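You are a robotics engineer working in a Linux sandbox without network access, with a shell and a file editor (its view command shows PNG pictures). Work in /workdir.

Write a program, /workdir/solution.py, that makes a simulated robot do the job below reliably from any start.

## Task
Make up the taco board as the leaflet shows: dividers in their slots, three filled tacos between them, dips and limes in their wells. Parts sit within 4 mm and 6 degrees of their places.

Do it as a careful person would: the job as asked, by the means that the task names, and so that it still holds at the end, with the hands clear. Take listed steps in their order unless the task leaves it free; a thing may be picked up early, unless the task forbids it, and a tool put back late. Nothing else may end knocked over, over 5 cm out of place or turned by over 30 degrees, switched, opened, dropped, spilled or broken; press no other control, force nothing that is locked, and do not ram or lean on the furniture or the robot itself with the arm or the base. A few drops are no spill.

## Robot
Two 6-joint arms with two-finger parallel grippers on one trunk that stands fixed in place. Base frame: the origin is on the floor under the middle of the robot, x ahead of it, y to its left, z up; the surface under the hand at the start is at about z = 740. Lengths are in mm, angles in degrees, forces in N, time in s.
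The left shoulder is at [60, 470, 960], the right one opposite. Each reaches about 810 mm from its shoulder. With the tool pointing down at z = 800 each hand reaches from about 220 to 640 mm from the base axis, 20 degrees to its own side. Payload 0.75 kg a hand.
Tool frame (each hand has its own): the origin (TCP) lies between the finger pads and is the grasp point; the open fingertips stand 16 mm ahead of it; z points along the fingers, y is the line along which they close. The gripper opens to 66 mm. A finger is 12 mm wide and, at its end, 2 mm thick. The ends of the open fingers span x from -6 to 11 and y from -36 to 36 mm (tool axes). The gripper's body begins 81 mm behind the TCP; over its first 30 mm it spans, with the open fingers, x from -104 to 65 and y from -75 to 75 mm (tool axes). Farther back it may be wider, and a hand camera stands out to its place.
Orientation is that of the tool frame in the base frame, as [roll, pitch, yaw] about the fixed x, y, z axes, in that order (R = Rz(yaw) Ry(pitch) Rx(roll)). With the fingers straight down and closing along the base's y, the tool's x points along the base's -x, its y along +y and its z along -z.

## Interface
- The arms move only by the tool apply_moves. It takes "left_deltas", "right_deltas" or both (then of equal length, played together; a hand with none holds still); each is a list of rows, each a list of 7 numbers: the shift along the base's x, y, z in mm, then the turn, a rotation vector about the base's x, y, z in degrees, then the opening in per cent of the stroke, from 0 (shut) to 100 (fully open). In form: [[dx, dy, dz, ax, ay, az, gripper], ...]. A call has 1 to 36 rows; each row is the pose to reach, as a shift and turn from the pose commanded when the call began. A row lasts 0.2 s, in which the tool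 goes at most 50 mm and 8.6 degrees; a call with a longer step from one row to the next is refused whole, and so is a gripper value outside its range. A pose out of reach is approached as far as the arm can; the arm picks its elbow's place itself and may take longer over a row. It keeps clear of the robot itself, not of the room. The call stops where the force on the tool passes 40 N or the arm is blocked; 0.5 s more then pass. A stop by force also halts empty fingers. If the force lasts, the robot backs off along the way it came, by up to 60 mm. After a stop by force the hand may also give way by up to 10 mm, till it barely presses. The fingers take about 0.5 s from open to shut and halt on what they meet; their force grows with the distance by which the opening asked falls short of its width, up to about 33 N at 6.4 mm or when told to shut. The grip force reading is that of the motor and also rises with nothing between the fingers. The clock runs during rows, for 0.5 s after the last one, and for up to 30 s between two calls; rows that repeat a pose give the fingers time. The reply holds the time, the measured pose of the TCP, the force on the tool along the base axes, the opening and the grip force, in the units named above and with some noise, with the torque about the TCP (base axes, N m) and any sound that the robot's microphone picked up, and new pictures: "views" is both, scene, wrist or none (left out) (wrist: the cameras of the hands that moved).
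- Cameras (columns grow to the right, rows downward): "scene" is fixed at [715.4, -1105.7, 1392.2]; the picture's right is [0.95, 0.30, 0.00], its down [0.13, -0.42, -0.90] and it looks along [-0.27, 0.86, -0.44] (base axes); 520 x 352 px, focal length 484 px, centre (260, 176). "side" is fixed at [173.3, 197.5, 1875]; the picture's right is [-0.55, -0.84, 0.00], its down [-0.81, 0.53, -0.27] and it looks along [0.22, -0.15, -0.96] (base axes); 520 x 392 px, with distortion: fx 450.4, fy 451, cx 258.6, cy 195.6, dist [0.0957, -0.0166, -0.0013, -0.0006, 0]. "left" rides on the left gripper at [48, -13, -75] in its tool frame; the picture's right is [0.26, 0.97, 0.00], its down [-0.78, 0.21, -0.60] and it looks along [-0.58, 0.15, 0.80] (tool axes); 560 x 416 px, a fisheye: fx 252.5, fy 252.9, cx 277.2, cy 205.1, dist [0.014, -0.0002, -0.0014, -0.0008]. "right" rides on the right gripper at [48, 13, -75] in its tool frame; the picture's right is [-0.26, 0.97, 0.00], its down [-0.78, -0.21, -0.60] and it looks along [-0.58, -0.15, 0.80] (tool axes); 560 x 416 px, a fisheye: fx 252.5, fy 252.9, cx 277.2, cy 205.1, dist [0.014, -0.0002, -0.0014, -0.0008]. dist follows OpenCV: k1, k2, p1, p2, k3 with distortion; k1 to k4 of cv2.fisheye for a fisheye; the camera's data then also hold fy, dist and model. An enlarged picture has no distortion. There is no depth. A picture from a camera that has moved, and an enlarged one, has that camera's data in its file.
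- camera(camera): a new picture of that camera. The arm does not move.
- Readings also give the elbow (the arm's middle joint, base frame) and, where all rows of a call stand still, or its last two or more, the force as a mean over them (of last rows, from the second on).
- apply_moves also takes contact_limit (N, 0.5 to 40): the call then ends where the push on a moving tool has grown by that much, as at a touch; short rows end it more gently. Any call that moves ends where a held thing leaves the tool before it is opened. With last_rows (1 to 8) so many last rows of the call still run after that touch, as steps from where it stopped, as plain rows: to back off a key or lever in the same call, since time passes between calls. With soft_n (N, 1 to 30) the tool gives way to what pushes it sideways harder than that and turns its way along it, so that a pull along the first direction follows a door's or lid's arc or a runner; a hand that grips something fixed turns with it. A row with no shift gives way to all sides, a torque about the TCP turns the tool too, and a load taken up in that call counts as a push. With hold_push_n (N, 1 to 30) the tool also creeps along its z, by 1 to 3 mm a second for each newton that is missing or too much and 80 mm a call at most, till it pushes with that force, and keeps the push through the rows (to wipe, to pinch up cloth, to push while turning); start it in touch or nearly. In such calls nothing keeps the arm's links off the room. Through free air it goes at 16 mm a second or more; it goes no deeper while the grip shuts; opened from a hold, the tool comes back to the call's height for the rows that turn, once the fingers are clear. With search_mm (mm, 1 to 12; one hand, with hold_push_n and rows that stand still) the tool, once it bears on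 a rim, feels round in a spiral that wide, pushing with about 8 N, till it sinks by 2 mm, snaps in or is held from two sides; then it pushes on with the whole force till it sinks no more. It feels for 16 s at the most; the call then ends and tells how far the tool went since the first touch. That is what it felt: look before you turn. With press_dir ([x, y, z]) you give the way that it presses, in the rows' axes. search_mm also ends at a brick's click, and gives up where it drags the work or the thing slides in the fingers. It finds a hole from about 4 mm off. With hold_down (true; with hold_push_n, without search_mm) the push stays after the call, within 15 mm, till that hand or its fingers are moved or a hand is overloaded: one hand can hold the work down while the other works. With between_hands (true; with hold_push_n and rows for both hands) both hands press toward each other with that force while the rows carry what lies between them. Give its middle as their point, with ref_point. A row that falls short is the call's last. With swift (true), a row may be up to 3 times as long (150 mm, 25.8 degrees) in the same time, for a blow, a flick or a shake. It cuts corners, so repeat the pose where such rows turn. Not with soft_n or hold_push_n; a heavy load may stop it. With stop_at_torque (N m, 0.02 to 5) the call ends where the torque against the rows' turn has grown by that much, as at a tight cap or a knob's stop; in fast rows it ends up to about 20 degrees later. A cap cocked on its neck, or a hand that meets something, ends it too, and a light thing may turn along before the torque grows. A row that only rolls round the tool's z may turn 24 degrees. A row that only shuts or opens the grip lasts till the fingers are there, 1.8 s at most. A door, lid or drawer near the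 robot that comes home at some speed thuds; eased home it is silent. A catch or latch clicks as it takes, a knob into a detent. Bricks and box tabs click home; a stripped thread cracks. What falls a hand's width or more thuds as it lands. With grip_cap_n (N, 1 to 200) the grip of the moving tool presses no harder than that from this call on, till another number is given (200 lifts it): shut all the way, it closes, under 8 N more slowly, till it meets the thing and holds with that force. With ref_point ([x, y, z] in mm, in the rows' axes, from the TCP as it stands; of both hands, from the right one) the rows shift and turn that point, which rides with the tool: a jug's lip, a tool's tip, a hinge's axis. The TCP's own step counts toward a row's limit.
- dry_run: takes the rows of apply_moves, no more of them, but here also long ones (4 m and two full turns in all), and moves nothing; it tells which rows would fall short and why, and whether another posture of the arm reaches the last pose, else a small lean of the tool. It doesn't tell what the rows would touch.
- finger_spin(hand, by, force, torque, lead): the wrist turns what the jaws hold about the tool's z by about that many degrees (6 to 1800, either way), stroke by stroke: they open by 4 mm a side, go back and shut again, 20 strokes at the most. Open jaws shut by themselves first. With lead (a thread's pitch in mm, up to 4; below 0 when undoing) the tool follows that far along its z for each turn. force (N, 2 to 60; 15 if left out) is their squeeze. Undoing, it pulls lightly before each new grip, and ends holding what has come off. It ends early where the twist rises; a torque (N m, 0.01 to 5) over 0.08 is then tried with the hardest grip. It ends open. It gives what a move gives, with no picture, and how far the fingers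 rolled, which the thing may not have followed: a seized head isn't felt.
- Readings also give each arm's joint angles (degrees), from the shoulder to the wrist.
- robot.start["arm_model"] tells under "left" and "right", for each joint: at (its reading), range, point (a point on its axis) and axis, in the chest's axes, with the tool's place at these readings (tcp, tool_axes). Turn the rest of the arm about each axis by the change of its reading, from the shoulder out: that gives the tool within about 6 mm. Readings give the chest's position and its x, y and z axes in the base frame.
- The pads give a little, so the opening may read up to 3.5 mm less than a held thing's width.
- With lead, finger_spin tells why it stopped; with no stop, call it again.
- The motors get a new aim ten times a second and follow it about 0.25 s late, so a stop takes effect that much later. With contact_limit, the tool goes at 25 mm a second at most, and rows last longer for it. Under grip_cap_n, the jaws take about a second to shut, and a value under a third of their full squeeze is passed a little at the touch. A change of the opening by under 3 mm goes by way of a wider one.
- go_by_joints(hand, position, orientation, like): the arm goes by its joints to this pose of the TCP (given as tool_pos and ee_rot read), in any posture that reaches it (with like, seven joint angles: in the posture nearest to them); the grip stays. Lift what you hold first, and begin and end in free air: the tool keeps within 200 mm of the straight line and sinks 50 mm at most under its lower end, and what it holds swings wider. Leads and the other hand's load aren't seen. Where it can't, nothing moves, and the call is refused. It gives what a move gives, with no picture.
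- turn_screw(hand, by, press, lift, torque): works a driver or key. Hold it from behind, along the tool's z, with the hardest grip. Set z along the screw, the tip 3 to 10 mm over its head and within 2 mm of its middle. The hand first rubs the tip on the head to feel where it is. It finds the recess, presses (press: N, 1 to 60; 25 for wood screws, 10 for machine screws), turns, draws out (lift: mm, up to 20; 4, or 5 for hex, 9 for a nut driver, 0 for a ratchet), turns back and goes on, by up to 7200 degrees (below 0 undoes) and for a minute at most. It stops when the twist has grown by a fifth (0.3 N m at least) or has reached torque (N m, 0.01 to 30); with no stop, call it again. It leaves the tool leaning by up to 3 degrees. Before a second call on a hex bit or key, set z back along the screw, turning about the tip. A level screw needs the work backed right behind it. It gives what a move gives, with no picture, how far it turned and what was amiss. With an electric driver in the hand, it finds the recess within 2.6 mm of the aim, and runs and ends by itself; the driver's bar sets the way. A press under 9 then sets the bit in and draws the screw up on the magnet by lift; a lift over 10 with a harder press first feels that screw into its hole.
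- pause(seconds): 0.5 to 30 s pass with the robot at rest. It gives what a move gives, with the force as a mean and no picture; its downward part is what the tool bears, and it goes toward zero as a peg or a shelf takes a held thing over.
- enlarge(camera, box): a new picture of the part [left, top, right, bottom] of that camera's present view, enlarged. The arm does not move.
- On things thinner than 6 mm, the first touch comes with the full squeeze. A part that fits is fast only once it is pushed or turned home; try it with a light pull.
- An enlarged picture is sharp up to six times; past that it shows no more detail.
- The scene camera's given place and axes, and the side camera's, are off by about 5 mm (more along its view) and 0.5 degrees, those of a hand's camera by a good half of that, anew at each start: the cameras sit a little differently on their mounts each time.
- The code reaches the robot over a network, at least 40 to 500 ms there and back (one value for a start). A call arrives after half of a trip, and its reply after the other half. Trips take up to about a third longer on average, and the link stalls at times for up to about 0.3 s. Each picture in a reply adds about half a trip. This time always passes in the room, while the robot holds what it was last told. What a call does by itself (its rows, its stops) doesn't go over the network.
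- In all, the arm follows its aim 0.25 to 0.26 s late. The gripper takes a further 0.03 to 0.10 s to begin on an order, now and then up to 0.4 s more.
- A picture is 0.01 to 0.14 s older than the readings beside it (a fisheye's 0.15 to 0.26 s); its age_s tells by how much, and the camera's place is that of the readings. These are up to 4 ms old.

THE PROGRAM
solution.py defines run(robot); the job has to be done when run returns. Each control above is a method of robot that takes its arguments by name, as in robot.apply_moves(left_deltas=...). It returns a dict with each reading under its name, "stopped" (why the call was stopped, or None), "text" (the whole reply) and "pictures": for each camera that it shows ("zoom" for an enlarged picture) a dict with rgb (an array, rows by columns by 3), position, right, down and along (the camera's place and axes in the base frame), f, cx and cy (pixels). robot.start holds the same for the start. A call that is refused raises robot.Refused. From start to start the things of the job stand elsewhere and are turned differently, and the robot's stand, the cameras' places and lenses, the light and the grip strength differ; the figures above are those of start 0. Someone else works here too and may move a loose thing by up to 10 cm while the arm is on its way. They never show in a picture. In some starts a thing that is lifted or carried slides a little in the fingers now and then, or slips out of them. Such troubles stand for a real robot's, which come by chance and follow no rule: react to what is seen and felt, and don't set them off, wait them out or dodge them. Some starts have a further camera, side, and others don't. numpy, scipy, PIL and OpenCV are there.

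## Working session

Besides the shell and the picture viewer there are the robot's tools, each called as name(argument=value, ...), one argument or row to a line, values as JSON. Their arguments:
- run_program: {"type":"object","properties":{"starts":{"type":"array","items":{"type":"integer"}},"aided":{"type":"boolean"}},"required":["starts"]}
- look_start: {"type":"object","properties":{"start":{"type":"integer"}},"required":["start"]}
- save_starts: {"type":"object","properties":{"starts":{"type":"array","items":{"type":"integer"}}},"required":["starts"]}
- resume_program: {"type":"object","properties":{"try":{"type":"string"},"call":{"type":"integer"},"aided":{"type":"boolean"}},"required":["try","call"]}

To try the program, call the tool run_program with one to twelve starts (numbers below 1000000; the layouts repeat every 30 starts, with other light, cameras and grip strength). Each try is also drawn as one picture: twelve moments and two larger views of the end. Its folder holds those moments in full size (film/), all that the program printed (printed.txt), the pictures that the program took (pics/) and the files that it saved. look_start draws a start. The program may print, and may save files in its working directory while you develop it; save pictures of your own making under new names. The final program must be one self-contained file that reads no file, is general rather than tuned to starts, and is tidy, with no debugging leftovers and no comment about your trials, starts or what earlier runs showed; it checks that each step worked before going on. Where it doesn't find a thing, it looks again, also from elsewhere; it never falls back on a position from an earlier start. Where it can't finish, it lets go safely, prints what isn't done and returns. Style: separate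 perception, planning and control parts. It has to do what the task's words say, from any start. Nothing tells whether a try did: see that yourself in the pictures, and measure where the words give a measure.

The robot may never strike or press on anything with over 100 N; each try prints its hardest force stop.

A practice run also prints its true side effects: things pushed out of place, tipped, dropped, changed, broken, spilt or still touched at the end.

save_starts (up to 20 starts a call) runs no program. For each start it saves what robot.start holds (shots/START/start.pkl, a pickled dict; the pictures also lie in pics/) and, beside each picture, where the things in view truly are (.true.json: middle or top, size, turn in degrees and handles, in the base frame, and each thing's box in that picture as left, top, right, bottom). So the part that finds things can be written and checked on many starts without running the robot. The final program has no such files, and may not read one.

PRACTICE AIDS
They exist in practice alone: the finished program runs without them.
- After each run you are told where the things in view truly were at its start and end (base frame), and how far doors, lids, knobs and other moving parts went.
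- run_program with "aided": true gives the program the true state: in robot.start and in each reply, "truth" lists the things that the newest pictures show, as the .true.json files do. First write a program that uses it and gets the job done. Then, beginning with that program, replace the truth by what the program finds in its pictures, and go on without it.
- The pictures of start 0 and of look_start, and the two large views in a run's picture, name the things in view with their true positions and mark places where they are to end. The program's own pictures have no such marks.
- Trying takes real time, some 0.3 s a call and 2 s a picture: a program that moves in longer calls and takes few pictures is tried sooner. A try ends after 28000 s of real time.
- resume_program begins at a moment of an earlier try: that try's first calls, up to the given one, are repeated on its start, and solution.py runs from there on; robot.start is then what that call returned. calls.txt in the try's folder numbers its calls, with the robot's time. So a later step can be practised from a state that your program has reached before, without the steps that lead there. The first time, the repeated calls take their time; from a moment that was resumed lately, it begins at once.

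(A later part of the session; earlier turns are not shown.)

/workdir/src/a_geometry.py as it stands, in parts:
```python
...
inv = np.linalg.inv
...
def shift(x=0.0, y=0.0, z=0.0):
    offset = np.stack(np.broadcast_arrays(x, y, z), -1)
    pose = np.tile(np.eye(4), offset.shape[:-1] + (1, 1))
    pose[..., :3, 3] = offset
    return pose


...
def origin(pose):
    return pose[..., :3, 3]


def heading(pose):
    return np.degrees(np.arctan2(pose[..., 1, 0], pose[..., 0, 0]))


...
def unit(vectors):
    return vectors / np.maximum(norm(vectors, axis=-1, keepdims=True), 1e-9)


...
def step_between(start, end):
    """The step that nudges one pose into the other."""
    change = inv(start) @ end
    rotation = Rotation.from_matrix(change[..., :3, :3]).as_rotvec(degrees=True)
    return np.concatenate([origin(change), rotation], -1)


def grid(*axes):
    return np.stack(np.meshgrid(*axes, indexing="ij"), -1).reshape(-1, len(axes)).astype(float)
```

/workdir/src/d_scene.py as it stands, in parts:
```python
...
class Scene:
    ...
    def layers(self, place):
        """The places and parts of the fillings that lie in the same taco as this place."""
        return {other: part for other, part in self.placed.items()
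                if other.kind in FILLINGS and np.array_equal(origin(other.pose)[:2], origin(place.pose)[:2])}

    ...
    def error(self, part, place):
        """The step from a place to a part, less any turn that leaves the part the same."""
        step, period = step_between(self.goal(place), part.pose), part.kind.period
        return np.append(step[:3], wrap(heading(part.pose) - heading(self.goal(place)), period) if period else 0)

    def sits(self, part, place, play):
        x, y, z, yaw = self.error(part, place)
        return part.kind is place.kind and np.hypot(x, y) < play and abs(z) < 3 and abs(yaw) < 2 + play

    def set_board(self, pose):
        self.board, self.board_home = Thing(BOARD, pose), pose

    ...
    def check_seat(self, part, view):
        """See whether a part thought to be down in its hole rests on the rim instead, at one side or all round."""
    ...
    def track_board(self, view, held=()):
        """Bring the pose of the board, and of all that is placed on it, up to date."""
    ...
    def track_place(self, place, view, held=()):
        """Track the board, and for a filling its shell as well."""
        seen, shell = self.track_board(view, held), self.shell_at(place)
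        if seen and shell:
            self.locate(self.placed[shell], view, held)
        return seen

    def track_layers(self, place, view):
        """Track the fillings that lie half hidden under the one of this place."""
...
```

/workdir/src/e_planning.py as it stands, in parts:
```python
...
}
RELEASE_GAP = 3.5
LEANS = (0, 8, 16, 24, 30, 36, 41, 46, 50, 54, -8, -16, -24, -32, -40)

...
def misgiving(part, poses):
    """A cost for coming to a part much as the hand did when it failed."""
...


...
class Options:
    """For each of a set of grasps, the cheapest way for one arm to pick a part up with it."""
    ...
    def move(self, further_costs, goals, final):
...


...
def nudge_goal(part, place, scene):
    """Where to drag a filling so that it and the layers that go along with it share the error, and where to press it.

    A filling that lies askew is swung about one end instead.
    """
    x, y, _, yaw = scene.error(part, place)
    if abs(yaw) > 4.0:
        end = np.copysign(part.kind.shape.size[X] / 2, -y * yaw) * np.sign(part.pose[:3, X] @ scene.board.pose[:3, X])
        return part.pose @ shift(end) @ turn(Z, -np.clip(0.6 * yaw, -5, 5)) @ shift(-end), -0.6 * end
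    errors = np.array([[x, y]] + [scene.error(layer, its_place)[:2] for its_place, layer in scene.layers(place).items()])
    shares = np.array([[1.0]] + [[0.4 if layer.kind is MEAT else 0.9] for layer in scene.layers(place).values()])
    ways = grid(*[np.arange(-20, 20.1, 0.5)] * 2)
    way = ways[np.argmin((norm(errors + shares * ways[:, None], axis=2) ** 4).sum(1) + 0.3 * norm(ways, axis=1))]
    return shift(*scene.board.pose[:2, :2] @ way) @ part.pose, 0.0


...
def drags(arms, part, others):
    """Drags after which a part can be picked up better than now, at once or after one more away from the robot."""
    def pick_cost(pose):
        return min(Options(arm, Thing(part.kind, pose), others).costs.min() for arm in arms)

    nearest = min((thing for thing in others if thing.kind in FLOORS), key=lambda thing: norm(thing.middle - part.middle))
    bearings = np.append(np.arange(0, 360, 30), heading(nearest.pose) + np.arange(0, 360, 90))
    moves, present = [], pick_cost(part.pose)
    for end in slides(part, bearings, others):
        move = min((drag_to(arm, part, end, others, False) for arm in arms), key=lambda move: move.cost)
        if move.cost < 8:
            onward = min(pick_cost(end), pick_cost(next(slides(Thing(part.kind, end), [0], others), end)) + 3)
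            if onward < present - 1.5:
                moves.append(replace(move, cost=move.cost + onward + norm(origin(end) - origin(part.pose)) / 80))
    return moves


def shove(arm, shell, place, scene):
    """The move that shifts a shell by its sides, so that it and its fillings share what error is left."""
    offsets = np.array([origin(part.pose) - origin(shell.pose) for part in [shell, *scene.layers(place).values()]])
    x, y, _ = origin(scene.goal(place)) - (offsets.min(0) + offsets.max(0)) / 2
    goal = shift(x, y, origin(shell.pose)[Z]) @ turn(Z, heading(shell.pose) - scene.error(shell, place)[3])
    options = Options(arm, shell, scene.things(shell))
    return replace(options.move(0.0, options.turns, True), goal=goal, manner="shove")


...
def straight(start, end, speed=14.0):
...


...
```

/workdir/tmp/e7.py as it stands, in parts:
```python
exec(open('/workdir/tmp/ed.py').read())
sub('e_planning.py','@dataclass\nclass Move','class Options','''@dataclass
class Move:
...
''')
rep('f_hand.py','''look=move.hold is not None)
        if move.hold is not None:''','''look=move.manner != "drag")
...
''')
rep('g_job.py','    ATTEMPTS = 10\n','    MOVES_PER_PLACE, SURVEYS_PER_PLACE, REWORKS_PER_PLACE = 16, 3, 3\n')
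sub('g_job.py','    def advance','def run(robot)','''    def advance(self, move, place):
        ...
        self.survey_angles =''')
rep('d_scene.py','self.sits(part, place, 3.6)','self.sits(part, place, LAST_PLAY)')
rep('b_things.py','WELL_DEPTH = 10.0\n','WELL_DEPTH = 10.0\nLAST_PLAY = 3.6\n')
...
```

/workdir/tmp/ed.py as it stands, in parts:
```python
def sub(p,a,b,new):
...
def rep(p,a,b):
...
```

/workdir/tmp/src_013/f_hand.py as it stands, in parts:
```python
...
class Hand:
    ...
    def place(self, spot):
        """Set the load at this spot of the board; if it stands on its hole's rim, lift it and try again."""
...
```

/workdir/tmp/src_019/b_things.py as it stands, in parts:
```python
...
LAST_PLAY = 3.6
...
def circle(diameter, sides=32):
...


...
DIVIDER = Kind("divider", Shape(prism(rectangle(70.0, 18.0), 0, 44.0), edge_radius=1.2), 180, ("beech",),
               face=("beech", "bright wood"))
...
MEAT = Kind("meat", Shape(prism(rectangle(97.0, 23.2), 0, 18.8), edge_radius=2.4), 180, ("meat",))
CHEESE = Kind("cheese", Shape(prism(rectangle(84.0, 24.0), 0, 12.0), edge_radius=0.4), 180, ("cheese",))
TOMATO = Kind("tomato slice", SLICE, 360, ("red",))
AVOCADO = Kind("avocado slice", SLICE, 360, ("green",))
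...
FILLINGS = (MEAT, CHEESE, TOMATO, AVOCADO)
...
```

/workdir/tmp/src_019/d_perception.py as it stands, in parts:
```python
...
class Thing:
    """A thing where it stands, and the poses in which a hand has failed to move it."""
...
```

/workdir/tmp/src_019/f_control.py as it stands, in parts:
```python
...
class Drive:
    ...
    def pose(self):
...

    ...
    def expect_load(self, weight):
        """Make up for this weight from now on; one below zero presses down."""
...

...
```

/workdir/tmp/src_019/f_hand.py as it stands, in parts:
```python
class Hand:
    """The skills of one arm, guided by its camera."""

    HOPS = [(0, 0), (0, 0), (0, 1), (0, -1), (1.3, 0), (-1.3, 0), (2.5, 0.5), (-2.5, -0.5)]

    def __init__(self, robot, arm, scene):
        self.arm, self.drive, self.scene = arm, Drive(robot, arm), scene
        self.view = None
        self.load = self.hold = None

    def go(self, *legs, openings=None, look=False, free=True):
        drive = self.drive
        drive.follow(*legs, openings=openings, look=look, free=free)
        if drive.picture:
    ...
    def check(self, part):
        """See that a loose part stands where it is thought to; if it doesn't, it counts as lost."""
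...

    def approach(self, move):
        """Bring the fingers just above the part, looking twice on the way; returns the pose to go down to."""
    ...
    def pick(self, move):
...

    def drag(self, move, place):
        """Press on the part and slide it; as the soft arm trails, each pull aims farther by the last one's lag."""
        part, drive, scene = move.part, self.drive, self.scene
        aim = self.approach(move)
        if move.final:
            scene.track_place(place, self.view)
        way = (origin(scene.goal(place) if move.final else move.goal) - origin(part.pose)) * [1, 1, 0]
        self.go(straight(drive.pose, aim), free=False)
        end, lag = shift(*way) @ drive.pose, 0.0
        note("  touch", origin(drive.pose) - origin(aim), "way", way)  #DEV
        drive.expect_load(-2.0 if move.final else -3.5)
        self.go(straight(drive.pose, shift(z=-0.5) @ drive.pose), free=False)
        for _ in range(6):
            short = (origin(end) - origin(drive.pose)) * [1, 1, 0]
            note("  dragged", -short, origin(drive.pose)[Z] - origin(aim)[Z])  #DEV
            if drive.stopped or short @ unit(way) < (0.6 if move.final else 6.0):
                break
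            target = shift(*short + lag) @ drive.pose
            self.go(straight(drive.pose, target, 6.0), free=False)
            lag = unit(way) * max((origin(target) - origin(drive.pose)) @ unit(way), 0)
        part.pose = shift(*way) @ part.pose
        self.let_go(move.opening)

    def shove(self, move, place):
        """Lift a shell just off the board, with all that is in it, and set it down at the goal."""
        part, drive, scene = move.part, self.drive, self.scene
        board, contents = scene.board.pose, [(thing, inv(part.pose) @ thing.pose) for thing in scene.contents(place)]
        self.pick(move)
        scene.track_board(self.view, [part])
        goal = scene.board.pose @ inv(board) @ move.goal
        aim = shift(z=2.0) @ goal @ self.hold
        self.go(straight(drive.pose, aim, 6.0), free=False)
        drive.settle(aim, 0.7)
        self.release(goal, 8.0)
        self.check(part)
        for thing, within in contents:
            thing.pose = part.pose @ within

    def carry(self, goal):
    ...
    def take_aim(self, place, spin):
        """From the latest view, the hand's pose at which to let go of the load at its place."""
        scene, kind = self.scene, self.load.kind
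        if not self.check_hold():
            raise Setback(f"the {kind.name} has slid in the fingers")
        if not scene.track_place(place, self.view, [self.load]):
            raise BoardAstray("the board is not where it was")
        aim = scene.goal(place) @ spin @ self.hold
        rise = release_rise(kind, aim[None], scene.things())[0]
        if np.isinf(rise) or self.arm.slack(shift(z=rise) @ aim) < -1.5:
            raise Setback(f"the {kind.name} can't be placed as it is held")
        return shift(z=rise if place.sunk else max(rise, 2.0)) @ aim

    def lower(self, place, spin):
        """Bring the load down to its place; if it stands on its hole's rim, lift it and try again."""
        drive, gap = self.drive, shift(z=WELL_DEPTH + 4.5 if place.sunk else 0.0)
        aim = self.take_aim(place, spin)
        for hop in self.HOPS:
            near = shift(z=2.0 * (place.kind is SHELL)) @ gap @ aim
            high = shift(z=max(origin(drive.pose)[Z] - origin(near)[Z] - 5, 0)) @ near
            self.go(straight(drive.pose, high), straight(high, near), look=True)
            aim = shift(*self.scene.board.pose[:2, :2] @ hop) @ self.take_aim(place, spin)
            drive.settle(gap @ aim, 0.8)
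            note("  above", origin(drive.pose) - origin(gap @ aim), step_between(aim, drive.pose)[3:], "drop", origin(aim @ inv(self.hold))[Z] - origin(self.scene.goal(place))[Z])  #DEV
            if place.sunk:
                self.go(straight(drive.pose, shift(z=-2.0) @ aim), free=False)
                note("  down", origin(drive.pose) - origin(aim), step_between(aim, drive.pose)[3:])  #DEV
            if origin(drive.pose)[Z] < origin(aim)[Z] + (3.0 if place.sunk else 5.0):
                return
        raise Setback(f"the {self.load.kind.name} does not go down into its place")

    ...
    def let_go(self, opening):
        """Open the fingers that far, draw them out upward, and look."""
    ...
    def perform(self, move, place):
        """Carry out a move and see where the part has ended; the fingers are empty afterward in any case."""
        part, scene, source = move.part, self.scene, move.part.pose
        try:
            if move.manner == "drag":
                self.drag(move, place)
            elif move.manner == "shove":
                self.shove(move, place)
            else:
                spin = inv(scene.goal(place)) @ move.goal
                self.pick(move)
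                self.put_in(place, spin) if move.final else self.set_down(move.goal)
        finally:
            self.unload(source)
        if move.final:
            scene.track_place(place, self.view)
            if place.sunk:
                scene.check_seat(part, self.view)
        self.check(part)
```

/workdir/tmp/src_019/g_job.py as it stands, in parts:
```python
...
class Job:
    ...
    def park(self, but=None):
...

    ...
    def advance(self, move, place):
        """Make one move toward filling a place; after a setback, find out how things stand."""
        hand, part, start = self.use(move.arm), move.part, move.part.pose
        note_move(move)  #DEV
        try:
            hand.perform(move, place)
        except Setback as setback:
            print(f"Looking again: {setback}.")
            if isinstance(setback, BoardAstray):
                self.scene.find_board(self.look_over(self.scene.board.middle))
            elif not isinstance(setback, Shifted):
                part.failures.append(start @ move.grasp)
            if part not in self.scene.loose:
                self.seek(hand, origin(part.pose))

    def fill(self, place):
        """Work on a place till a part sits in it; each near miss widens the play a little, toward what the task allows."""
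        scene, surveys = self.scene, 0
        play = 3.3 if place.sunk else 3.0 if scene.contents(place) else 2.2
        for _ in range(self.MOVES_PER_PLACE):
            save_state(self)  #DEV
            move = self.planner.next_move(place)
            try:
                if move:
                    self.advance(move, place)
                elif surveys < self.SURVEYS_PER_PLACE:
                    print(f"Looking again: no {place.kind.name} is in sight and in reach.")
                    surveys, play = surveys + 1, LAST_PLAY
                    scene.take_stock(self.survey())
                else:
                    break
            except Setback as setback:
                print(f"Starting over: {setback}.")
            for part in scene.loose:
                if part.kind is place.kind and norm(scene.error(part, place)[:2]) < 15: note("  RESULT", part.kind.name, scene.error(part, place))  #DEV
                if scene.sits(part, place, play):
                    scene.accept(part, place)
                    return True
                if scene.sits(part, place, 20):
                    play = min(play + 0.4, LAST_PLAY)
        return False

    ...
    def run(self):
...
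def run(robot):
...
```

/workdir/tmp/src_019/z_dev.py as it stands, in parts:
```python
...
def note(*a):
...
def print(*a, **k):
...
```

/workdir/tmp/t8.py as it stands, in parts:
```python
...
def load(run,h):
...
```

```bash
cd /workdir && cat src/f_control.py && cat src/b_things.py
```

```text
# =============================================================================
# Control
# =============================================================================

class Setback(Exception):
    """A step did not work, and the job goes on from a new look."""


class Shifted(Setback):
    """Seen from near, things stand otherwise than the move was planned for."""


class BoardAstray(Setback):
    """The board isn't where it was."""


class Drive:
    """Moves one arm along paths of true hand poses, making up for sag and joint friction.

    A joint stands still until its order lies beyond a certain play, so each order leads
    its joint by that play.  A Kalman filter learns from the readings what is left over:
    the offset of the robot's commanded pose, more sag, more play, and the load's weight.
    """

    ROW_SHIFT, ROW_TURN, MOST_ROWS = 48.0, 8.3, 36
    OFFSET, SAG, PLAY, LOAD = slice(0, 6), slice(6, 12), slice(12, 18), slice(18, 19)
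    SOFTNESS = np.degrees([1, 1, 1, 4, 4, 4]) / 140e3
    NOISE = np.array([0.35] * 3 + [0.16] * 3)

    def __init__(self, robot, model):
        self.robot, self.model, self.side = robot, model, model.side
        self.grip = STROKE
        self.sense, self.learnt = np.zeros(6), np.zeros(19)
        self.doubt = np.diag([1.5, 1.5, 2.0, 0.4, 0.4, 0.3] + [0.02, 0.1, 0.1, 0.05, 0.05, 0.02]
                             + [0.03, 0.08, 0.05, 0.04, 0.04, 0.04] + [0.0]) ** 2
        self._read(robot.start)
        self.order = self._order_for(self.joints) + [0, 0.31, 0.07, 0, 0, 0]

    @property
    def pose(self):
        return self.model.hand(self.joints)

    def follow(self, *legs, openings=None, look=False, free=True):
        """Go along the legs, each with its opening; free says that the hand is to end without touching."""
        rows, joints, travel = [], self.joints, np.zeros(6)
        for leg, opening in zip(legs, openings or [self.grip] * len(legs)):
            aims = self.model.joints_for(leg)
            for index, aim in enumerate(aims):
                ahead = aims[index:] - joints
                ahead = ahead[(abs(ahead) > 0.025).argmax(0), range(6)]
                sense = np.where(abs(ahead) > 0.025, np.sign(ahead), self.sense if index else 0)
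                changed, self.sense = sense != self.sense, sense
                if index == 0 and changed.any():
                    rows.append(np.append(self._order_for(joints), opening))
                travel = np.where(changed, 0, travel) + abs(aim - joints)
                joints = aim
                rows.append(np.append(self._order_for(joints), opening))
        self._send(rows + rows[-1:] * (2 if look else 1), look)
        if free and not self.stopped and abs(self.joints - joints).max() < 8.0:
            self._learn((travel > 0.15) & (self.sense != 0))

    def settle(self, pose, play):
        """Correct the hand's pose till it is no farther than that to the side of the given one."""
        for _ in range(3):
            gap = origin(self.pose) - origin(pose)
            if self.stopped or max(norm(gap[:2]), abs(gap[Z]) / 2.5, norm(step_between(pose, self.pose)[3:])) < play:
                return
            self.follow(straight(self.pose, pose))
            note("   settle", gap, origin(self.pose) - origin(pose))  #DEV

    def set_fingers(self, opening, force=None):
        self._send([np.append(self.order, opening)] * 3, **({} if force is None else {"grip_cap_n": force}))

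    def expect_load(self, weight):
        """Make up for this weight from now on; one below zero presses down."""
        self._forget(self.LOAD, 0.5 * max(weight, 0))
        self.learnt[self.LOAD] = weight

    def _tool(self, joints):
        return self.model.forward(joints) @ inv(TOOL_TO_HAND)

    def _jacobian(self, joints):
        """The tool's shift in the base's axes and turn in its own, for a degree of each joint."""
        here, moved = self._tool(joints), self._tool(joints + 0.01 * np.eye(6))
        return np.hstack([origin(moved) - origin(here), step_between(here, moved)[:, 3:]]).T / 0.01

    def _effects(self, jacobian):
        """What each state of the filter adds to the orders."""
        return np.column_stack([-inv(jacobian), np.eye(6), np.diag(self.sense), np.degrees(jacobian[Z]) * self.SOFTNESS])

    def _order_for(self, joints):
        play = [0.14, 0.76 + 0.57 * np.sin(np.radians(joints[1])), 0.35, 0.08, 0.15, 0.13]
        return joints - self.model.sag(joints) + self.sense * play + self._effects(self._jacobian(joints)) @ self.learnt

    def _learn(self, moved):
        effects = self._effects(self._jacobian(self.joints))[moved]
        noise = effects[:, self.OFFSET] * self.NOISE
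        self.doubt[self.SAG, self.SAG] += np.diag([0.004, 0.02, 0.015, 0.01, 0.01, 0.005]) ** 2
        spread = effects @ self.doubt @ effects.T + noise @ noise.T + 0.03 ** 2 * np.eye(len(effects))
        surprise = (self.order - self._order_for(self.joints))[moved]
        gain = self.doubt @ effects.T @ inv(spread) / max(1.0, surprise @ inv(spread) @ surprise / 20)
        self.learnt += gain @ surprise
        self.doubt -= gain @ effects @ self.doubt
        offset = self.learnt[self.OFFSET]
        tool = shift(*offset[:3]) @ nudged(self._tool(self.order), offset * [0, 0, 0, 1, 1, 1])
        self.order, self.learnt[self.OFFSET] = self.model.inverse(tool @ TOOL_TO_HAND), 0

    def _forget(self, states, spread):
        self.doubt[states], self.doubt[:, states] = 0, 0
        self.doubt[states, states] = np.diag(np.atleast_1d(spread)) ** 2

    def _doubt_order(self):
        self._forget(self.OFFSET, [10.0, 10.0, 14.0, 2.0, 2.0, 1.0])

    def _read(self, reply):
        self.joints = self.model.inverse(self.model.read_pose(reply))
        self.opening = reply[self.side + "_opening"]
        self.picture = (reply.get("pictures") or {}).get(self.side)
        self.stopped = bool(reply.get("stopped")) or "out of reach" in reply.get("text", "")
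        self.lost_hold = "left the tool" in reply.get("text", "")
        if self.stopped:
            self.order = self._order_for(self.joints)
            self._doubt_order()

    def _send(self, aims, look=False, **options):
        rows, last = [], self.order
        for *order, opening in aims:
            step = step_between(self._tool(last), self._tool(np.array(order)))
            pieces = int(max(norm(step[:3]) / self.ROW_SHIFT, norm(step[3:]) / self.ROW_TURN)) + 1
            rows += [np.append(row, opening) for row in np.linspace(last, order, pieces + (pieces > 2) + 1)[1:]]
            last = np.array(order)
        for first in range(0, len(rows), self.MOST_ROWS):
            batch = np.array(rows[first:first + self.MOST_ROWS])
            start, poses = self._tool(self.order), self._tool(batch[:, :6])
            turns = Rotation.from_matrix(poses[:, :3, :3] @ start[:3, :3].T).as_rotvec(degrees=True)
            deltas = np.column_stack([origin(poses) - origin(start), turns, np.minimum(batch[:, 6] / STROKE, 1) * 100])
            views = "wrist" if look and first + self.MOST_ROWS >= len(rows) else "none"
            try:
                reply = self.robot.apply_moves(**{self.side + "_deltas": deltas.tolist()}, views=views, **options)
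            except self.robot.Refused as refusal:
                raise Setback(f"a move was refused ({refusal})") from refusal
            self.order, self.grip = batch[-1, :6], batch[-1, 6]
            self._read(reply)
            if self.stopped:
                return
# =============================================================================
# Models of the things
# =============================================================================

TABLE = 740.0
TRAY_FLOOR = 4.0
BOARD_TOP = 24.0
WELL_DEPTH = 10.0
LAST_PLAY = 3.6


def rectangle(length, width):
    return np.array([[-1, -1], [1, -1], [1, 1], [-1, 1]]) * [length / 2, width / 2]


def circle(diameter, sides=32):
    angles = np.arange(sides) * 2 * np.pi / sides
    return np.column_stack([np.cos(angles), np.sin(angles)]) * diameter / 2


def segment(chord, rise):
    """A slice's outline about the middle of its bounding box, the round side toward -y."""
    radius = (chord ** 2 / 4 + rise ** 2) / (2 * rise)
    angles = np.linspace(-1, 1, 15) * np.arcsin(chord / 2 / radius)
    return np.column_stack([radius * np.sin(angles), radius * (1 - np.cos(angles)) - rise / 2])


def prism(outline, *heights):
    return np.vstack([np.column_stack([outline, np.full(len(outline), z)]) for z in heights])


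def hull_planes(corners):
    return np.unique(ConvexHull(corners).equations.round(5), axis=0)


class Shape:
    """A rigid form of convex pieces that stands on z = 0, with samples along its edges.

    Planes bound each piece; covers bound it with all the room beneath it.
    Each sample has a point, a direction and the normals of the two faces that meet
    there.  Holes are outlines in the top face, of which only the rims are sampled.
    """

    def __init__(self, *pieces, holes=(), pitch=2.5, edge_radius=0.0):
        self.edge_radius = edge_radius
        self.corners = np.vstack(pieces)
        self.planes = [hull_planes(corners) for corners in pieces]
        self.covers = [hull_planes(np.vstack([corners, corners * [1, 1, 0] - [0, 0, 500]])) for corners in pieces]
        self.size = np.ptp(self.corners, axis=0)
        self.radius = norm(self.corners[:, :2], axis=1).max()
        self.footprint = self.corners[ConvexHull(self.corners[:, :2]).vertices, :2]
        edges = [edge + (False,) for corners in pieces for edge in self._creases(corners)]
        for hole in holes:
            rim, up = prism(hole, self.size[Z]), np.eye(3)[Z]
            edges += [(a, b, up, unit(np.cross(up, b - a)), True) for a, b in zip(rim, np.roll(rim, -1, 0))]
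        samples = []
        for a, b, first, second, is_rim in edges:
            count = max(1, round(norm(b - a) / pitch))
            samples += [(a + (b - a) * (i + 0.5) / count, unit(b - a), (first, second), is_rim) for i in range(count)]
        self.points, self.directions, self.normals, self.rims = map(np.array, zip(*samples))
        self.sharp = (self.normals[:, 0] * self.normals[:, 1]).sum(1) < 0.6

    @staticmethod
    def _creases(corners):
        hull = ConvexHull(corners)
        for face, neighbours in enumerate(hull.neighbors):
            for opposite, other in enumerate(neighbours):
                first, second = hull.equations[[face, other], :3]
                if face < other and first @ second < 0.9999:
                    yield (*corners[np.delete(hull.simplices[face], opposite)], first, second)


def shell_shape(length=128.0, foot=36.2, mouth=51.5, height=63.0, wall=2.1):
    """An oval sheet, folded into a flat floor and two leaning sides."""
    half_sheet = height + foot / 2
    fold = np.arcsin(foot / 2 / half_sheet)
    angles = np.linspace(fold, np.pi - fold, 17)
    x, z = length / 2 * np.cos(angles), half_sheet * np.sin(angles) - foot / 2
    y = (foot + (mouth - foot) * z / height) / 2
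    side = np.vstack([np.column_stack([x, y - inset, z]) for inset in (0, wall)])
    angles = np.linspace(-fold, fold, 5)
    end = np.column_stack([length / 2 * np.cos(angles), half_sheet * np.sin(angles)])
    return Shape(side, side * [1, -1, 1], prism(np.vstack([end, -end]), 0, wall))


def lime_shape(diameter=47.0, height=30.0, foot=22.0, peel=1.4):
    """A half lime with its cut face up; the pale face counts as a hole turned inside out."""
    angles, face = np.linspace(0, np.arccos(foot / diameter), 5), diameter - 2 * peel
    rings = [prism(circle(diameter * np.cos(a), 24), (height - peel) * (1 - np.sin(a) / np.sin(angles[-1]))) for a in angles]
    return Shape(np.vstack(rings + [prism(circle(face, 24), height)]), holes=[circle(face)[::-1]])


def tray_shape(length=350.0, width=280.0, height=14.0, rim=7.0):
    ends = [rectangle(rim, width) + [side * (length - rim) / 2, 0] for side in (1, -1)]
    sides = [rectangle(length, rim) + [0, side * (width - rim) / 2] for side in (1, -1)]
    return Shape(*[prism(outline, 0, height) for outline in ends + sides],
                 prism(rectangle(length, width), 0, TRAY_FLOOR), pitch=12.0)


@dataclass(eq=False)
class Kind:
    """A sort of thing: its form, its colours, and the turn after which it looks the same (0: round)."""

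    name: str
    shape: Shape
    period: float
    colours: tuple
    face: tuple = ()


CUP = Shape(prism(circle(54.0), 0, 34.0))
SLICE = Shape(prism(segment(59.4, 25.5), 0, 12.2))

DIVIDER = Kind("divider", Shape(prism(rectangle(70.0, 18.0), 0, 44.0), edge_radius=1.2), 180, ("beech",),
               face=("beech", "bright wood"))
SHELL = Kind("shell", shell_shape(), 180, ("maize",))
MEAT = Kind("meat", Shape(prism(rectangle(97.0, 23.2), 0, 18.8), edge_radius=2.4), 180, ("meat",))
CHEESE = Kind("cheese", Shape(prism(rectangle(84.0, 24.0), 0, 12.0), edge_radius=0.4), 180, ("cheese",))
TOMATO = Kind("tomato slice", SLICE, 360, ("red",))
AVOCADO = Kind("avocado slice", SLICE, 360, ("green",))
LIME = Kind("lime", lime_shape(), 0, ("green",))
CREAM = Kind("cream dip", CUP, 0, ("white",))
SALSA = Kind("salsa dip", CUP, 0, ("white", "red"), face=("red",))
FILLINGS = (MEAT, CHEESE, TOMATO, AVOCADO)

SLOTS = [(33.0, y) for y in (136.0, 68.0, 0.0, -68.0)]
LIME_WELLS = [(-74.0, 102.0), (-74.0, -34.0)]
DIP_WELLS = [(60.0, -120.0), (-58.0, -120.0)]
HOLES = ([rectangle(71.6, 19.6) + at for at in SLOTS] + [circle(43.6) + at for at in LIME_WELLS]
         + [circle(55.6) + at for at in DIP_WELLS])

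BOARD = Kind("board", Shape(prism(rectangle(220.0, 320.0), 0, BOARD_TOP), holes=HOLES, pitch=4.0), 360, ("walnut",))
TRAY = Kind("tray", tray_shape(), 180, ("grey",))
TRAY_RIM = replace(TRAY, shape=Shape(prism(rectangle(*TRAY.shape.size[:2]), 12.0, 16.0), pitch=5.0))
SHEET = np.column_stack([rectangle(150.0, 421.0), [3.0, 266.0, 266.0, 3.0]])
LEAFLET = Kind("leaflet", Shape(np.vstack([SHEET, SHEET * [1, 1, 0]]), pitch=20.0), 360, ("white",))
BIN_RIM = prism(rectangle(286.0, 185.0), 71.0)
BINS = Kind("row of bins", Shape(prism(rectangle(590.0, 190.0) + [150, 0], 0, 74.0),
                                 prism(rectangle(220.0, 150.0), 0, 130.0), pitch=50.0), 360, ("plastic",))
WALL = Kind("wall", Shape(prism(rectangle(2000.0, 400.0) + [0, 200], 0, 1000.0), pitch=500.0), 360, ())
BEAM = Kind("robot's beam", Shape(prism(rectangle(350.0, 1300.0), 0, 92.0), pitch=500.0), 360, ())
ARM_FOOT = Kind("arm's foot", Shape(prism(circle(210.0, 12), 0, 175.0), prism(circle(170.0, 12), 0, 300.0), pitch=500.0),
                0, ())

FLOORS = {TRAY: TRAY_FLOOR, BOARD: BOARD_TOP}


@dataclass(eq=False)
class Place:
    """Where a part belongs, in the board's frame."""

    kind: Kind
    pose: np.ndarray

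    @property
    def sunk(self):
        return origin(self.pose)[Z] < BOARD_TOP


def leaflet_steps():
    """The leaflet's steps in their order; the places within a step may be filled in any order."""
    tacos = [(33.0, y) for y in (102.0, 34.0, -34.0)]

    def step(kinds, spots, height):
        return [Place(kind, shift(*spot, BOARD_TOP + height)) for kind, spot in zip(kinds, spots)]

    return [step([DIVIDER] * 4, SLOTS, -WELL_DEPTH),
            step([SHELL] * 3, tacos, 0.0),
            step([MEAT] * 3, tacos, 2.9),
            step([CHEESE] * 3, tacos, 22.7),
            step([TOMATO, AVOCADO, TOMATO], tacos, 34.7),
            step([LIME, LIME, SALSA, CREAM], LIME_WELLS + DIP_WELLS, -WELL_DEPTH)]
```

```bash
cd /workdir && cat src/a_geometry.py | sed -n 20,85p; cat tmp/ed.py; cat tmp/q1.py; cat src/z_dev.py | head -60
```

```text
# Geometry
# =============================================================================

X, Y, Z = range(3)
inv = np.linalg.inv
norm = np.linalg.norm


def shift(x=0.0, y=0.0, z=0.0):
    offset = np.stack(np.broadcast_arrays(x, y, z), -1)
    pose = np.tile(np.eye(4), offset.shape[:-1] + (1, 1))
    pose[..., :3, 3] = offset
    return pose


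def turn(axis, degrees):
    angle, i, j = np.radians(degrees), (axis + 1) % 3, (axis + 2) % 3
    pose = np.tile(np.eye(4), np.shape(angle) + (1, 1))
    pose[..., i, i] = pose[..., j, j] = np.cos(angle)
    pose[..., j, i], pose[..., i, j] = np.sin(angle), -np.sin(angle)
    return pose


def apply(pose, points):
    return points @ np.swapaxes(pose[..., :3, :3], -1, -2) + pose[..., None, :3, 3]


def origin(pose):
    return pose[..., :3, 3]


def heading(pose):
    return np.degrees(np.arctan2(pose[..., 1, 0], pose[..., 0, 0]))


def level(pose, height):
    """The upright pose at that height with the same place and heading."""
    return shift(*origin(pose)[:2], height) @ turn(Z, heading(pose))


def unit(vectors):
    return vectors / np.maximum(norm(vectors, axis=-1, keepdims=True), 1e-9)


def wrap(degrees, period=360.0):
    return (degrees + period / 2) % period - period / 2


def nudged(pose, step):
    """The pose shifted by step[:3] and turned by step[3:], both in its own axes."""
    change = shift(*step[:3])
    change[:3, :3] = Rotation.from_rotvec(step[3:], degrees=True).as_matrix()
    return pose @ change


def step_between(start, end):
    """The step that nudges one pose into the other."""
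    change = inv(start) @ end
    rotation = Rotation.from_matrix(change[..., :3, :3]).as_rotvec(degrees=True)
    return np.concatenate([origin(change), rotation], -1)


def grid(*axes):
    return np.stack(np.meshgrid(*axes, indexing="ij"), -1).reshape(-1, len(axes)).astype(float)


def sub(p,a,b,new):
    p='/workdir/src/'+p; s=open(p).read(); i=s.index(a); j=s.index(b,i+1) if b else len(s); open(p,'w').write(s[:i]+new+s[j:])
def rep(p,a,b):
    p='/workdir/src/'+p; s=open(p).read(); assert s.count(a)==1,(a,s.count(a)); open(p,'w').write(s.replace(a,b))
from dev import *
LAY=pickle.load(open('tmp/layouts.pkl','rb')); st=pickle.load(open('shots/0/start.pkl','rb')); arms=[ArmModel(s,st) for s in('left','right')]
for n in map(int,sys.argv[1:]):
    rng=np.random.default_rng(n)
    for a in arms: a.errors=rng.normal(size=15)*ERROR_SPREAD*.7
    T=[Thing(KN[k],p) for k,p in LAY[n%30]]; B=T[0].pose; o=[]; t0=time.time(); steps=leaflet_steps()
    sc=Scene([p for s in steps for p in s]); sc.set_board(B); sc.furniture+=[t for t in T[1:] if t.kind not in GRIPS and t.kind is not BEAM]; sc.loose=[t for t in T if t.kind in GRIPS]
    sc.bare=grid(np.arange(250,500,24),np.arange(-216,217,24),[TABLE]); P=Planner(arms,sc)
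    for step in steps:
        o.append('|')
        for pl in step:
            for k in range(4):
                if not [t for t in sc.loose if t.kind is pl.kind]: break
                m=P.next_move(pl)
                if m is None: o.append('FAIL'); break
                lean=np.degrees(np.arcsin(m.grasp[2,0])); sk='d%.0f'%norm(origin(m.goal)-origin(m.part.pose)) if m.manner=="drag" else '~' if abs(m.grasp[2,1])>.01 or (pl.kind.period and abs(m.grasp[0,1])>.01) else ''
                o.append(f"{m.arm.side[0].upper() if m.final else m.arm.side[0]}{lean:.0f}{sk}{'t' if m.goal[2,3]<741 else ''}"+(f"({m.cost:.0f})" if m.cost>(6 if m.final else 9) else '')); m.part.pose=m.goal
                if m.final:
                    if pl.kind is MEAT:
                        m.part.pose=m.goal@shift(3,2.5); c=P.next_move(pl).cost; m.part.pose=m.goal
                        if c>6: o.append(f'n{c:.0f}')
                    sc.loose.remove(m.part); sc.placed[pl]=m.part; break
    print(n,origin(B)[:2].round(),*o,round(time.time()-t0),flush=True)


import pickle, time
np.set_printoptions(precision=1, suppress=True, linewidth=200)
_LIMIT = 2300
_OUT = open("log.txt", "w"); _PK = open("views.pkl", "wb"); _S = dict(n=0, t=0, truth=None, k=0)
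def note(*a):
    print(f"[{_S['n']} {_S['t']:.0f}s]", *[round(float(x), 2) if isinstance(x, (float, np.floating)) else x for x in a], file=_OUT, flush=True)
_print = print
def print(*a, **k):
    if not k: note("PRINT", *a)
    else: _print(*a, **k)
def note_move(m):
    note("move", m.part.kind.name, m.arm.side, m.manner + ("-final" if m.final else ""), m.cost, m.opening, origin(m.part.pose), origin(m.goal), Rotation.from_matrix(m.grasp[:3, :3]).as_euler("ZXY", True), origin(m.grasp))
def sketch(tag, view, kind, expected, match, others):
    _S["k"] += 1
    note(f"   #{_S['k']}", tag, kind.name, step_between(expected, match.pose), match.support, match.colour, match.share)
    pickle.dump(dict(k=_S["k"], n=view.n, tag=tag, side=view.arm.side, mount=view.arm.nominal_mount, errors=view.arm.errors, balance=view.arm.balance, kind=kind.name,
                     expected=expected, pose=match.pose, support=match.support, others=[(t.kind.name, t.pose) for t in others]), _PK); _PK.flush()
_read0, _view0, _run0 = Drive._read, View.__init__, run
def _read(self, reply):
    _read0(self, reply); _S["t"] = reply["time"]; _S["truth"] = reply.get("truth")
    if reply["time"] > 0: _S["n"] += 1
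    if reply["time"] > _LIMIT: raise RuntimeError("dev time limit")
    heard = [l for l in reply.get("text", "").splitlines() if not l.startswith(("time", "left_", "right_", "left joints", "right joints", "chest", "stops so far"))]
    if reply.get("stopped") or any(w in l for l in heard for w in ("sound", "heard", "short", "felt", "touch", "reach", "slip", "left the")): note("  !!", " / ".join(heard)[:500])
def _view(self, arm, joints, opening, picture):
    _view0(self, arm, joints, opening, picture); self.n = _S["n"]
    pickle.dump(dict(tag="view", n=self.n, side=arm.side, joints=joints, opening=opening, picture=dict(picture), truth=_S["truth"]), _PK)
Drive._read, View.__init__ = _read, _view
def run(robot):
    pickle.dump({k: v for k, v in robot.start.items()}, _PK); t0 = time.time()
    try: _run0(robot)
    finally: note("end; wall", time.time() - t0, "cpu", time.process_time()); _PK.flush()

_KINDS = {k.name: k for k in list(globals().values()) if isinstance(k, Kind)}
def save_state(job):
    sc = job.scene; T = lambda ts: [(t.kind.name, t.pose, t.failures) for t in ts]
    pickle.dump(dict(tag="state", n=_S["n"], k0=_S["k"], arms={a.side: (a.errors, a.balance, a.nominal_mount, {k: getattr(job.hands[a].drive, k) for k in ("order", "sense", "learnt", "doubt", "grip")}) for a in job.arms},
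        board=sc.board.pose, home=sc.board_home, bare=sc.bare, furniture=T(sc.furniture), loose=T(sc.loose), placed={sc.places.index(p): t.pose for p, t in sc.placed.items()}, abroad=[a.side for a in job.abroad]), _PK)
_STATE = None
_bearings0 = Job.get_bearings
def _bearings(job):
    if _STATE is None: return _bearings0(job)
    import base64; s = pickle.loads(base64.b64decode(_STATE)); sc = job.scene; T = lambda ts: [Thing(_KINDS[n], p, f) for n, p, f in ts]
    for a in job.arms:
        a.errors, a.balance, a.nominal_mount, d = s["arms"][a.side]; job.hands[a].drive.__dict__.update(d)
    sc.set_board(s["home"]); sc.board.pose, sc.bare, sc.furniture, sc.loose = s["board"], s["bare"], T(s["furniture"]), T(s["loose"])
    sc.placed = {sc.places[i]: Thing(sc.places[i].kind, p) for i, p in s["placed"].items()}; job.abroad = [a for a in job.arms if a.side in s["abroad"]]; _S["n"], _S["k"] = s["n"], s["k0"]
    return True
Job.get_bearings = _bearings
_arm0 = ArmModel.__init__
def _arm(self, side, start):
    if _STATE is not None: start = dict(start, pictures={side: dict(position=[0, 0, 0], right=[1, 0, 0], down=[0, 1, 0], along=[0, 0, 1])})
    _arm0(self, side, start)
ArmModel.__init__ = _arm
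```

```bash
cd /workdir && cat > tmp/e20.py <<'EOF'
from ed import *
rep('f_hand.py','''        board, contents = scene.board.pose, [(thing, inv(part.pose) @ thing.pose) for thing in scene.contents(place)]
        self.pick(move)
        scene.track_board(self.view, [part])
        goal = scene.board.pose @ inv(board) @ move.goal
''','''        on_board = inv(scene.board.pose) @ move.goal
        contents = [(layer, inv(part.pose) @ layer.pose) for layer in scene.layers(place).values()]
        self.pick(move)
        scene.track_board(self.view, [part])
        goal = scene.board.pose @ on_board
''')
rep('f_hand.py','''        for thing, within in contents:
            thing.pose = part.pose @ within
''','''        for layer, within in contents:
            layer.pose = part.pose @ within
''')
sub('f_hand.py','    def drag(self, move, place):','    def shove(','''    def slide(self, aim, motion, push, play):
        """Press down at the aim and slide; as the soft arm trails, each pull aims farther by the last one's lag."""
        drive = self.drive
        self.go(straight(drive.pose, aim), free=False)
        end, lag = motion @ drive.pose, np.zeros(2)
        along = unit((origin(end) - origin(drive.pose))[:2])
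        note("  touch", origin(drive.pose) - origin(aim), "way", origin(end) - origin(drive.pose), heading(motion))  #DEV
        drive.expect_load(-push)
        self.go(straight(drive.pose, shift(z=-0.5) @ drive.pose), free=False)
        for _ in range(6):
            short = origin(end) - origin(drive.pose)
            note("  dragged", -short * [1, 1, 0], origin(drive.pose)[Z] - origin(aim)[Z])  #DEV
            if drive.stopped or short[:2] @ along < play:
                break
            target = shift(*lag, -short[Z]) @ end
            self.go(straight(drive.pose, target, 6.0), free=False)
            lag = along * max((origin(target) - origin(drive.pose))[:2] @ along, 0)

    def drag(self, move):
        """Slide a part that is hard to grasp to a better spot."""
        aim = self.approach(move)
        motion = shift(*(origin(move.goal) - origin(move.part.pose))[:2])
        self.slide(aim, motion, 3.5, 6.0)
        move.part.pose = motion @ move.part.pose
        self.let_go(move.opening)

    def nudge(self, move, place):
        """Slide a filling to its place within the shell."""
        part, scene = move.part, self.scene
        aim = self.approach(move)
        scene.track_place(place, self.view)
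        scene.track_layers(place, self.view)
        motion = nudge_goal(part, place, scene)[0] @ inv(part.pose)
        self.slide(aim, motion, 2.0, 0.6)
        way = origin(motion @ part.pose) - origin(part.pose)
        for layer in scene.layers(place).values():
            layer.pose = shift(*GOES_ALONG[layer.kind] * way) @ layer.pose
        part.pose = motion @ part.pose
        self.let_go(move.opening)

''')
rep('f_hand.py','''            if move.manner == "drag":
                self.drag(move, place)
''','''            if move.manner == "drag":
                self.nudge(move, place) if move.final else self.drag(move)
''')
rep('f_hand.py','''                scene.check_seat(part, self.view)
        self.check(part)
''','''                scene.check_seat(part, self.view)
        self.check(part)
        if move.final:
            scene.track_layers(place, self.view)
''')
rep('f_hand.py','''        aim = scene.goal(place) @ spin @ self.hold
''','''        aim = scene.goal(place) @ spin @ self.hold
        if kind in FILLINGS:
            aim = shift(*-self.ROLL_BACK * aim[:2, Z]) @ aim
''')
rep('f_hand.py','''(-2.5, -0.5)]
''','''(-2.5, -0.5)]
    ROLL_BACK = 3.0  # a filling dropped from leaning fingers lands nearer to the wrist, by this times the lean's sine
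''')
rep('f_hand.py','''                self.go(straight(drive.pose, shift(z=-2.0) @ aim), free=False)
                note("  down", origin(drive.pose) - origin(aim), step_between(aim, drive.pose)[3:])  #DEV
''','''                self.sink(aim)
''')
rep('f_hand.py','''    def lower(self, place, spin):''','''    def sink(self, aim):
        """Push the load down into its hole; if it stays up on the rim, rub it round a little."""
        drive, low = self.drive, shift(z=-2.0) @ aim
        self.go(straight(drive.pose, low), free=False)
        note("  down", origin(drive.pose) - origin(aim), step_between(aim, drive.pose)[3:])  #DEV
        if origin(drive.pose)[Z] > origin(aim)[Z] + 2.5:
            loop = circle(2.0, 8) * ([7.0, 3.0] if self.load.kind is DIVIDER else 6.0)
            x, y = self.scene.board.pose[:2, :2] @ np.vstack([loop / 2, loop, [[0, 0]]]).T
            self.go(shift(x, y) @ low, free=False)
            note("  rubbed", origin(drive.pose) - origin(aim), step_between(aim, drive.pose)[3:])  #DEV

    def lower(self, place, spin):''')
sub('e_planning.py','    errors = np.array([[x, y]] + [scene.error','    ways = grid(','''    layers = scene.layers(place)
    errors = np.array([[x, y]] + [scene.error(layer, own)[:2] for own, layer in layers.items()])
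    shares = np.array([[1.0]] + [[GOES_ALONG[layer.kind]] for layer in layers.values()])
''')
rep('e_planning.py','''RELEASE_GAP = 3.5
''','''GOES_ALONG = {MEAT: 0.4, CHEESE: 0.9, TOMATO: 1.0, AVOCADO: 1.0}  # the share of a filling's slide that the other layers make
RELEASE_GAP = 3.5
''')
rep('e_planning.py','''        return min(Options(arm, Thing(part.kind, pose), others).costs.min() for arm in arms)
''','''        return min(Options(arm, Thing(part.kind, pose), others).costs.min() for arm in arms)

    def doubt(move):
        return np.sum(misgiving(part, (part.pose @ move.grasp)[None]))
''')
rep('e_planning.py','''        if move.cost < 8:
''','''        if move.cost < 8 + doubt(move):
''')
rep('g_job.py','''        play = 3.3 if place.sunk else 3.0 if scene.contents(place) else 2.2
''','''        play = 3.3 if place.sunk else 2.4 if place.kind in FILLINGS else 3.0 if scene.layers(place) else 2.2
''')
rep('g_job.py','''                if scene.sits(part, place, play):
''','''                if scene.sits(part, place, play) and (play == LAST_PLAY or scene.layers_sit(place, max(play, 3.1))):
''')
rep('g_job.py','''note("  RESULT", part.kind.name, scene.error(part, place))  #DEV''','''note("  RESULT", part.kind.name, scene.error(part, place), *[scene.error(layer, own) for own, layer in scene.layers(place).items()])  #DEV''')
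rep('g_job.py','play = min(play + 0.4, LAST_PLAY)','play = min(play + 0.3, LAST_PLAY)')
rep('d_scene.py','''    def set_board(self, pose):''','''    def layers_sit(self, place, play):
        return all(self.sits(layer, own, play) for own, layer in self.layers(place).items())

    def set_board(self, pose):''')
sub('g_job.py','''        except Setback as setback:
            print(f"Giving up''','def run(robot):','''        except (Setback, ArithmeticError, LookupError, ValueError, StopIteration) as trouble:
            print(f"Giving up: {trouble}.")
            import traceback; note(traceback.format_exc())  #DEV
        with suppress(Setback):
            self.park()
        scene = self.scene
        undone = [place.kind.name for place in scene.places
                  if place not in scene.placed or not scene.sits(scene.placed[place], place, TOLERANCE)]
        print("Not in place: " + ", ".join(undone) + "." if undone else "The taco board is made up.")


''')
rep('b_things.py','LAST_PLAY = 3.6\n','TOLERANCE, LAST_PLAY = 4.0, 3.6\n')
EOF
cd tmp && python3 e20.py && cd .. && ./build.sh && export OMP_NUM_THREADS=1 && (python3 tmp/q1.py 19 24 0 5 7 > tmp/o1.txt 2>&1 & python3 tmp/q1.py 4 2 49 34 12 > tmp/o2.txt 2>&1; wait; cat tmp/o1.txt tmp/o2.txt)
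```

```text
2074 solution.py
19 [437. 104.] | L0 L0 L0 L8 | L8 L8 L8 | r0t L0 r24 L0 r34~(15) L8 | r0t L8 r0t L8 R41 | L0 L30 r8 L0 | L50 R16 R30 R8 27
24 [553. 147.] | L0 L8 L8 L-24 | L8 L8 L16 | r8t L8 r30~t L8 r46d190t r8t L16 | L8 r8t L8 r8t L16 | L0 r0t L8 | 18
0 [455.  98.] | L0 L0 L0 L16 | L8 L8 L8 | r8t L0 r8t L0 R36(6) | L0 r8t L8 R46 | r16t L0 L8 l30d130t L16 | R50 R16 R16 R36 28
5 [505.  59.] | L0 L8 L16 l0 R30 | L8 L16 L30 | r0t L8 r8t L8 r41d120t R36 n8 | r8t L8 r8t L8 R36 | r0t L8 L8 | 18
7 [405.  44.] | L0 L0 L0 L-16 | L0 L8 L8 | r8 L0 r41 L0 r8~ L8 | L16 r8 L8 R16 | r-24~ L0 r0 L0 r-8d20t R-16 | R30 R0 R8 R8 45
4 [507. 212.] | L0 L0 L8 L8 | L8 L8 L8 | r16t L0 L46(7) l46~(12) L8 | L24 r8t L8 r8t L8 | L0 L36 | 10
2 [530. 110.] | L0 L8 L-16 L-24 | L8 L8 L24 | r16t L8 r24t L8 r41~t(12) L24 n7 | r8t L8 r8t L8 r8t L24 | L0 r0t L8 r0t L24 | r8t L8 R24 R36 R8 34
49 [437. 104.] | L0 L0 L0 L8 | L8 L8 L8 | r0t L0 r24 L0 r39~(15) L8 | r0t L8 r8t L8 r8t L8 | L0 L24 r8 L0 | L46 R16 R30 R8 29
34 [507. 212.] | L0 L0 L0 L8 | L8 L8 L8 | r16t L0 L46(7) l45~(13) L8 | L24 r8t L8 r8t L8 | L0 r0t L0 | 13
12 [423.  97.] | L0 L0 L0 L8 | L8 L8 L0 | r8t L0 r16t L0 l41~ L8 | L41(7) r8t L8 R-40 | L0 r8 L0 r0~t L0 | R46 R8 R30 R0 26
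```

```bash
cd /workdir && export OMP_NUM_THREADS=1 && timeout 550 python3 tmp/mock.py 0 2>&1 | tail -5; cp -r src tmp/src_020
```

```text
move lime right True False 0.8
move salsa dip right True False 0.7
move cream dip right True False 2.3
The taco board is made up.
881.5999999999988
```

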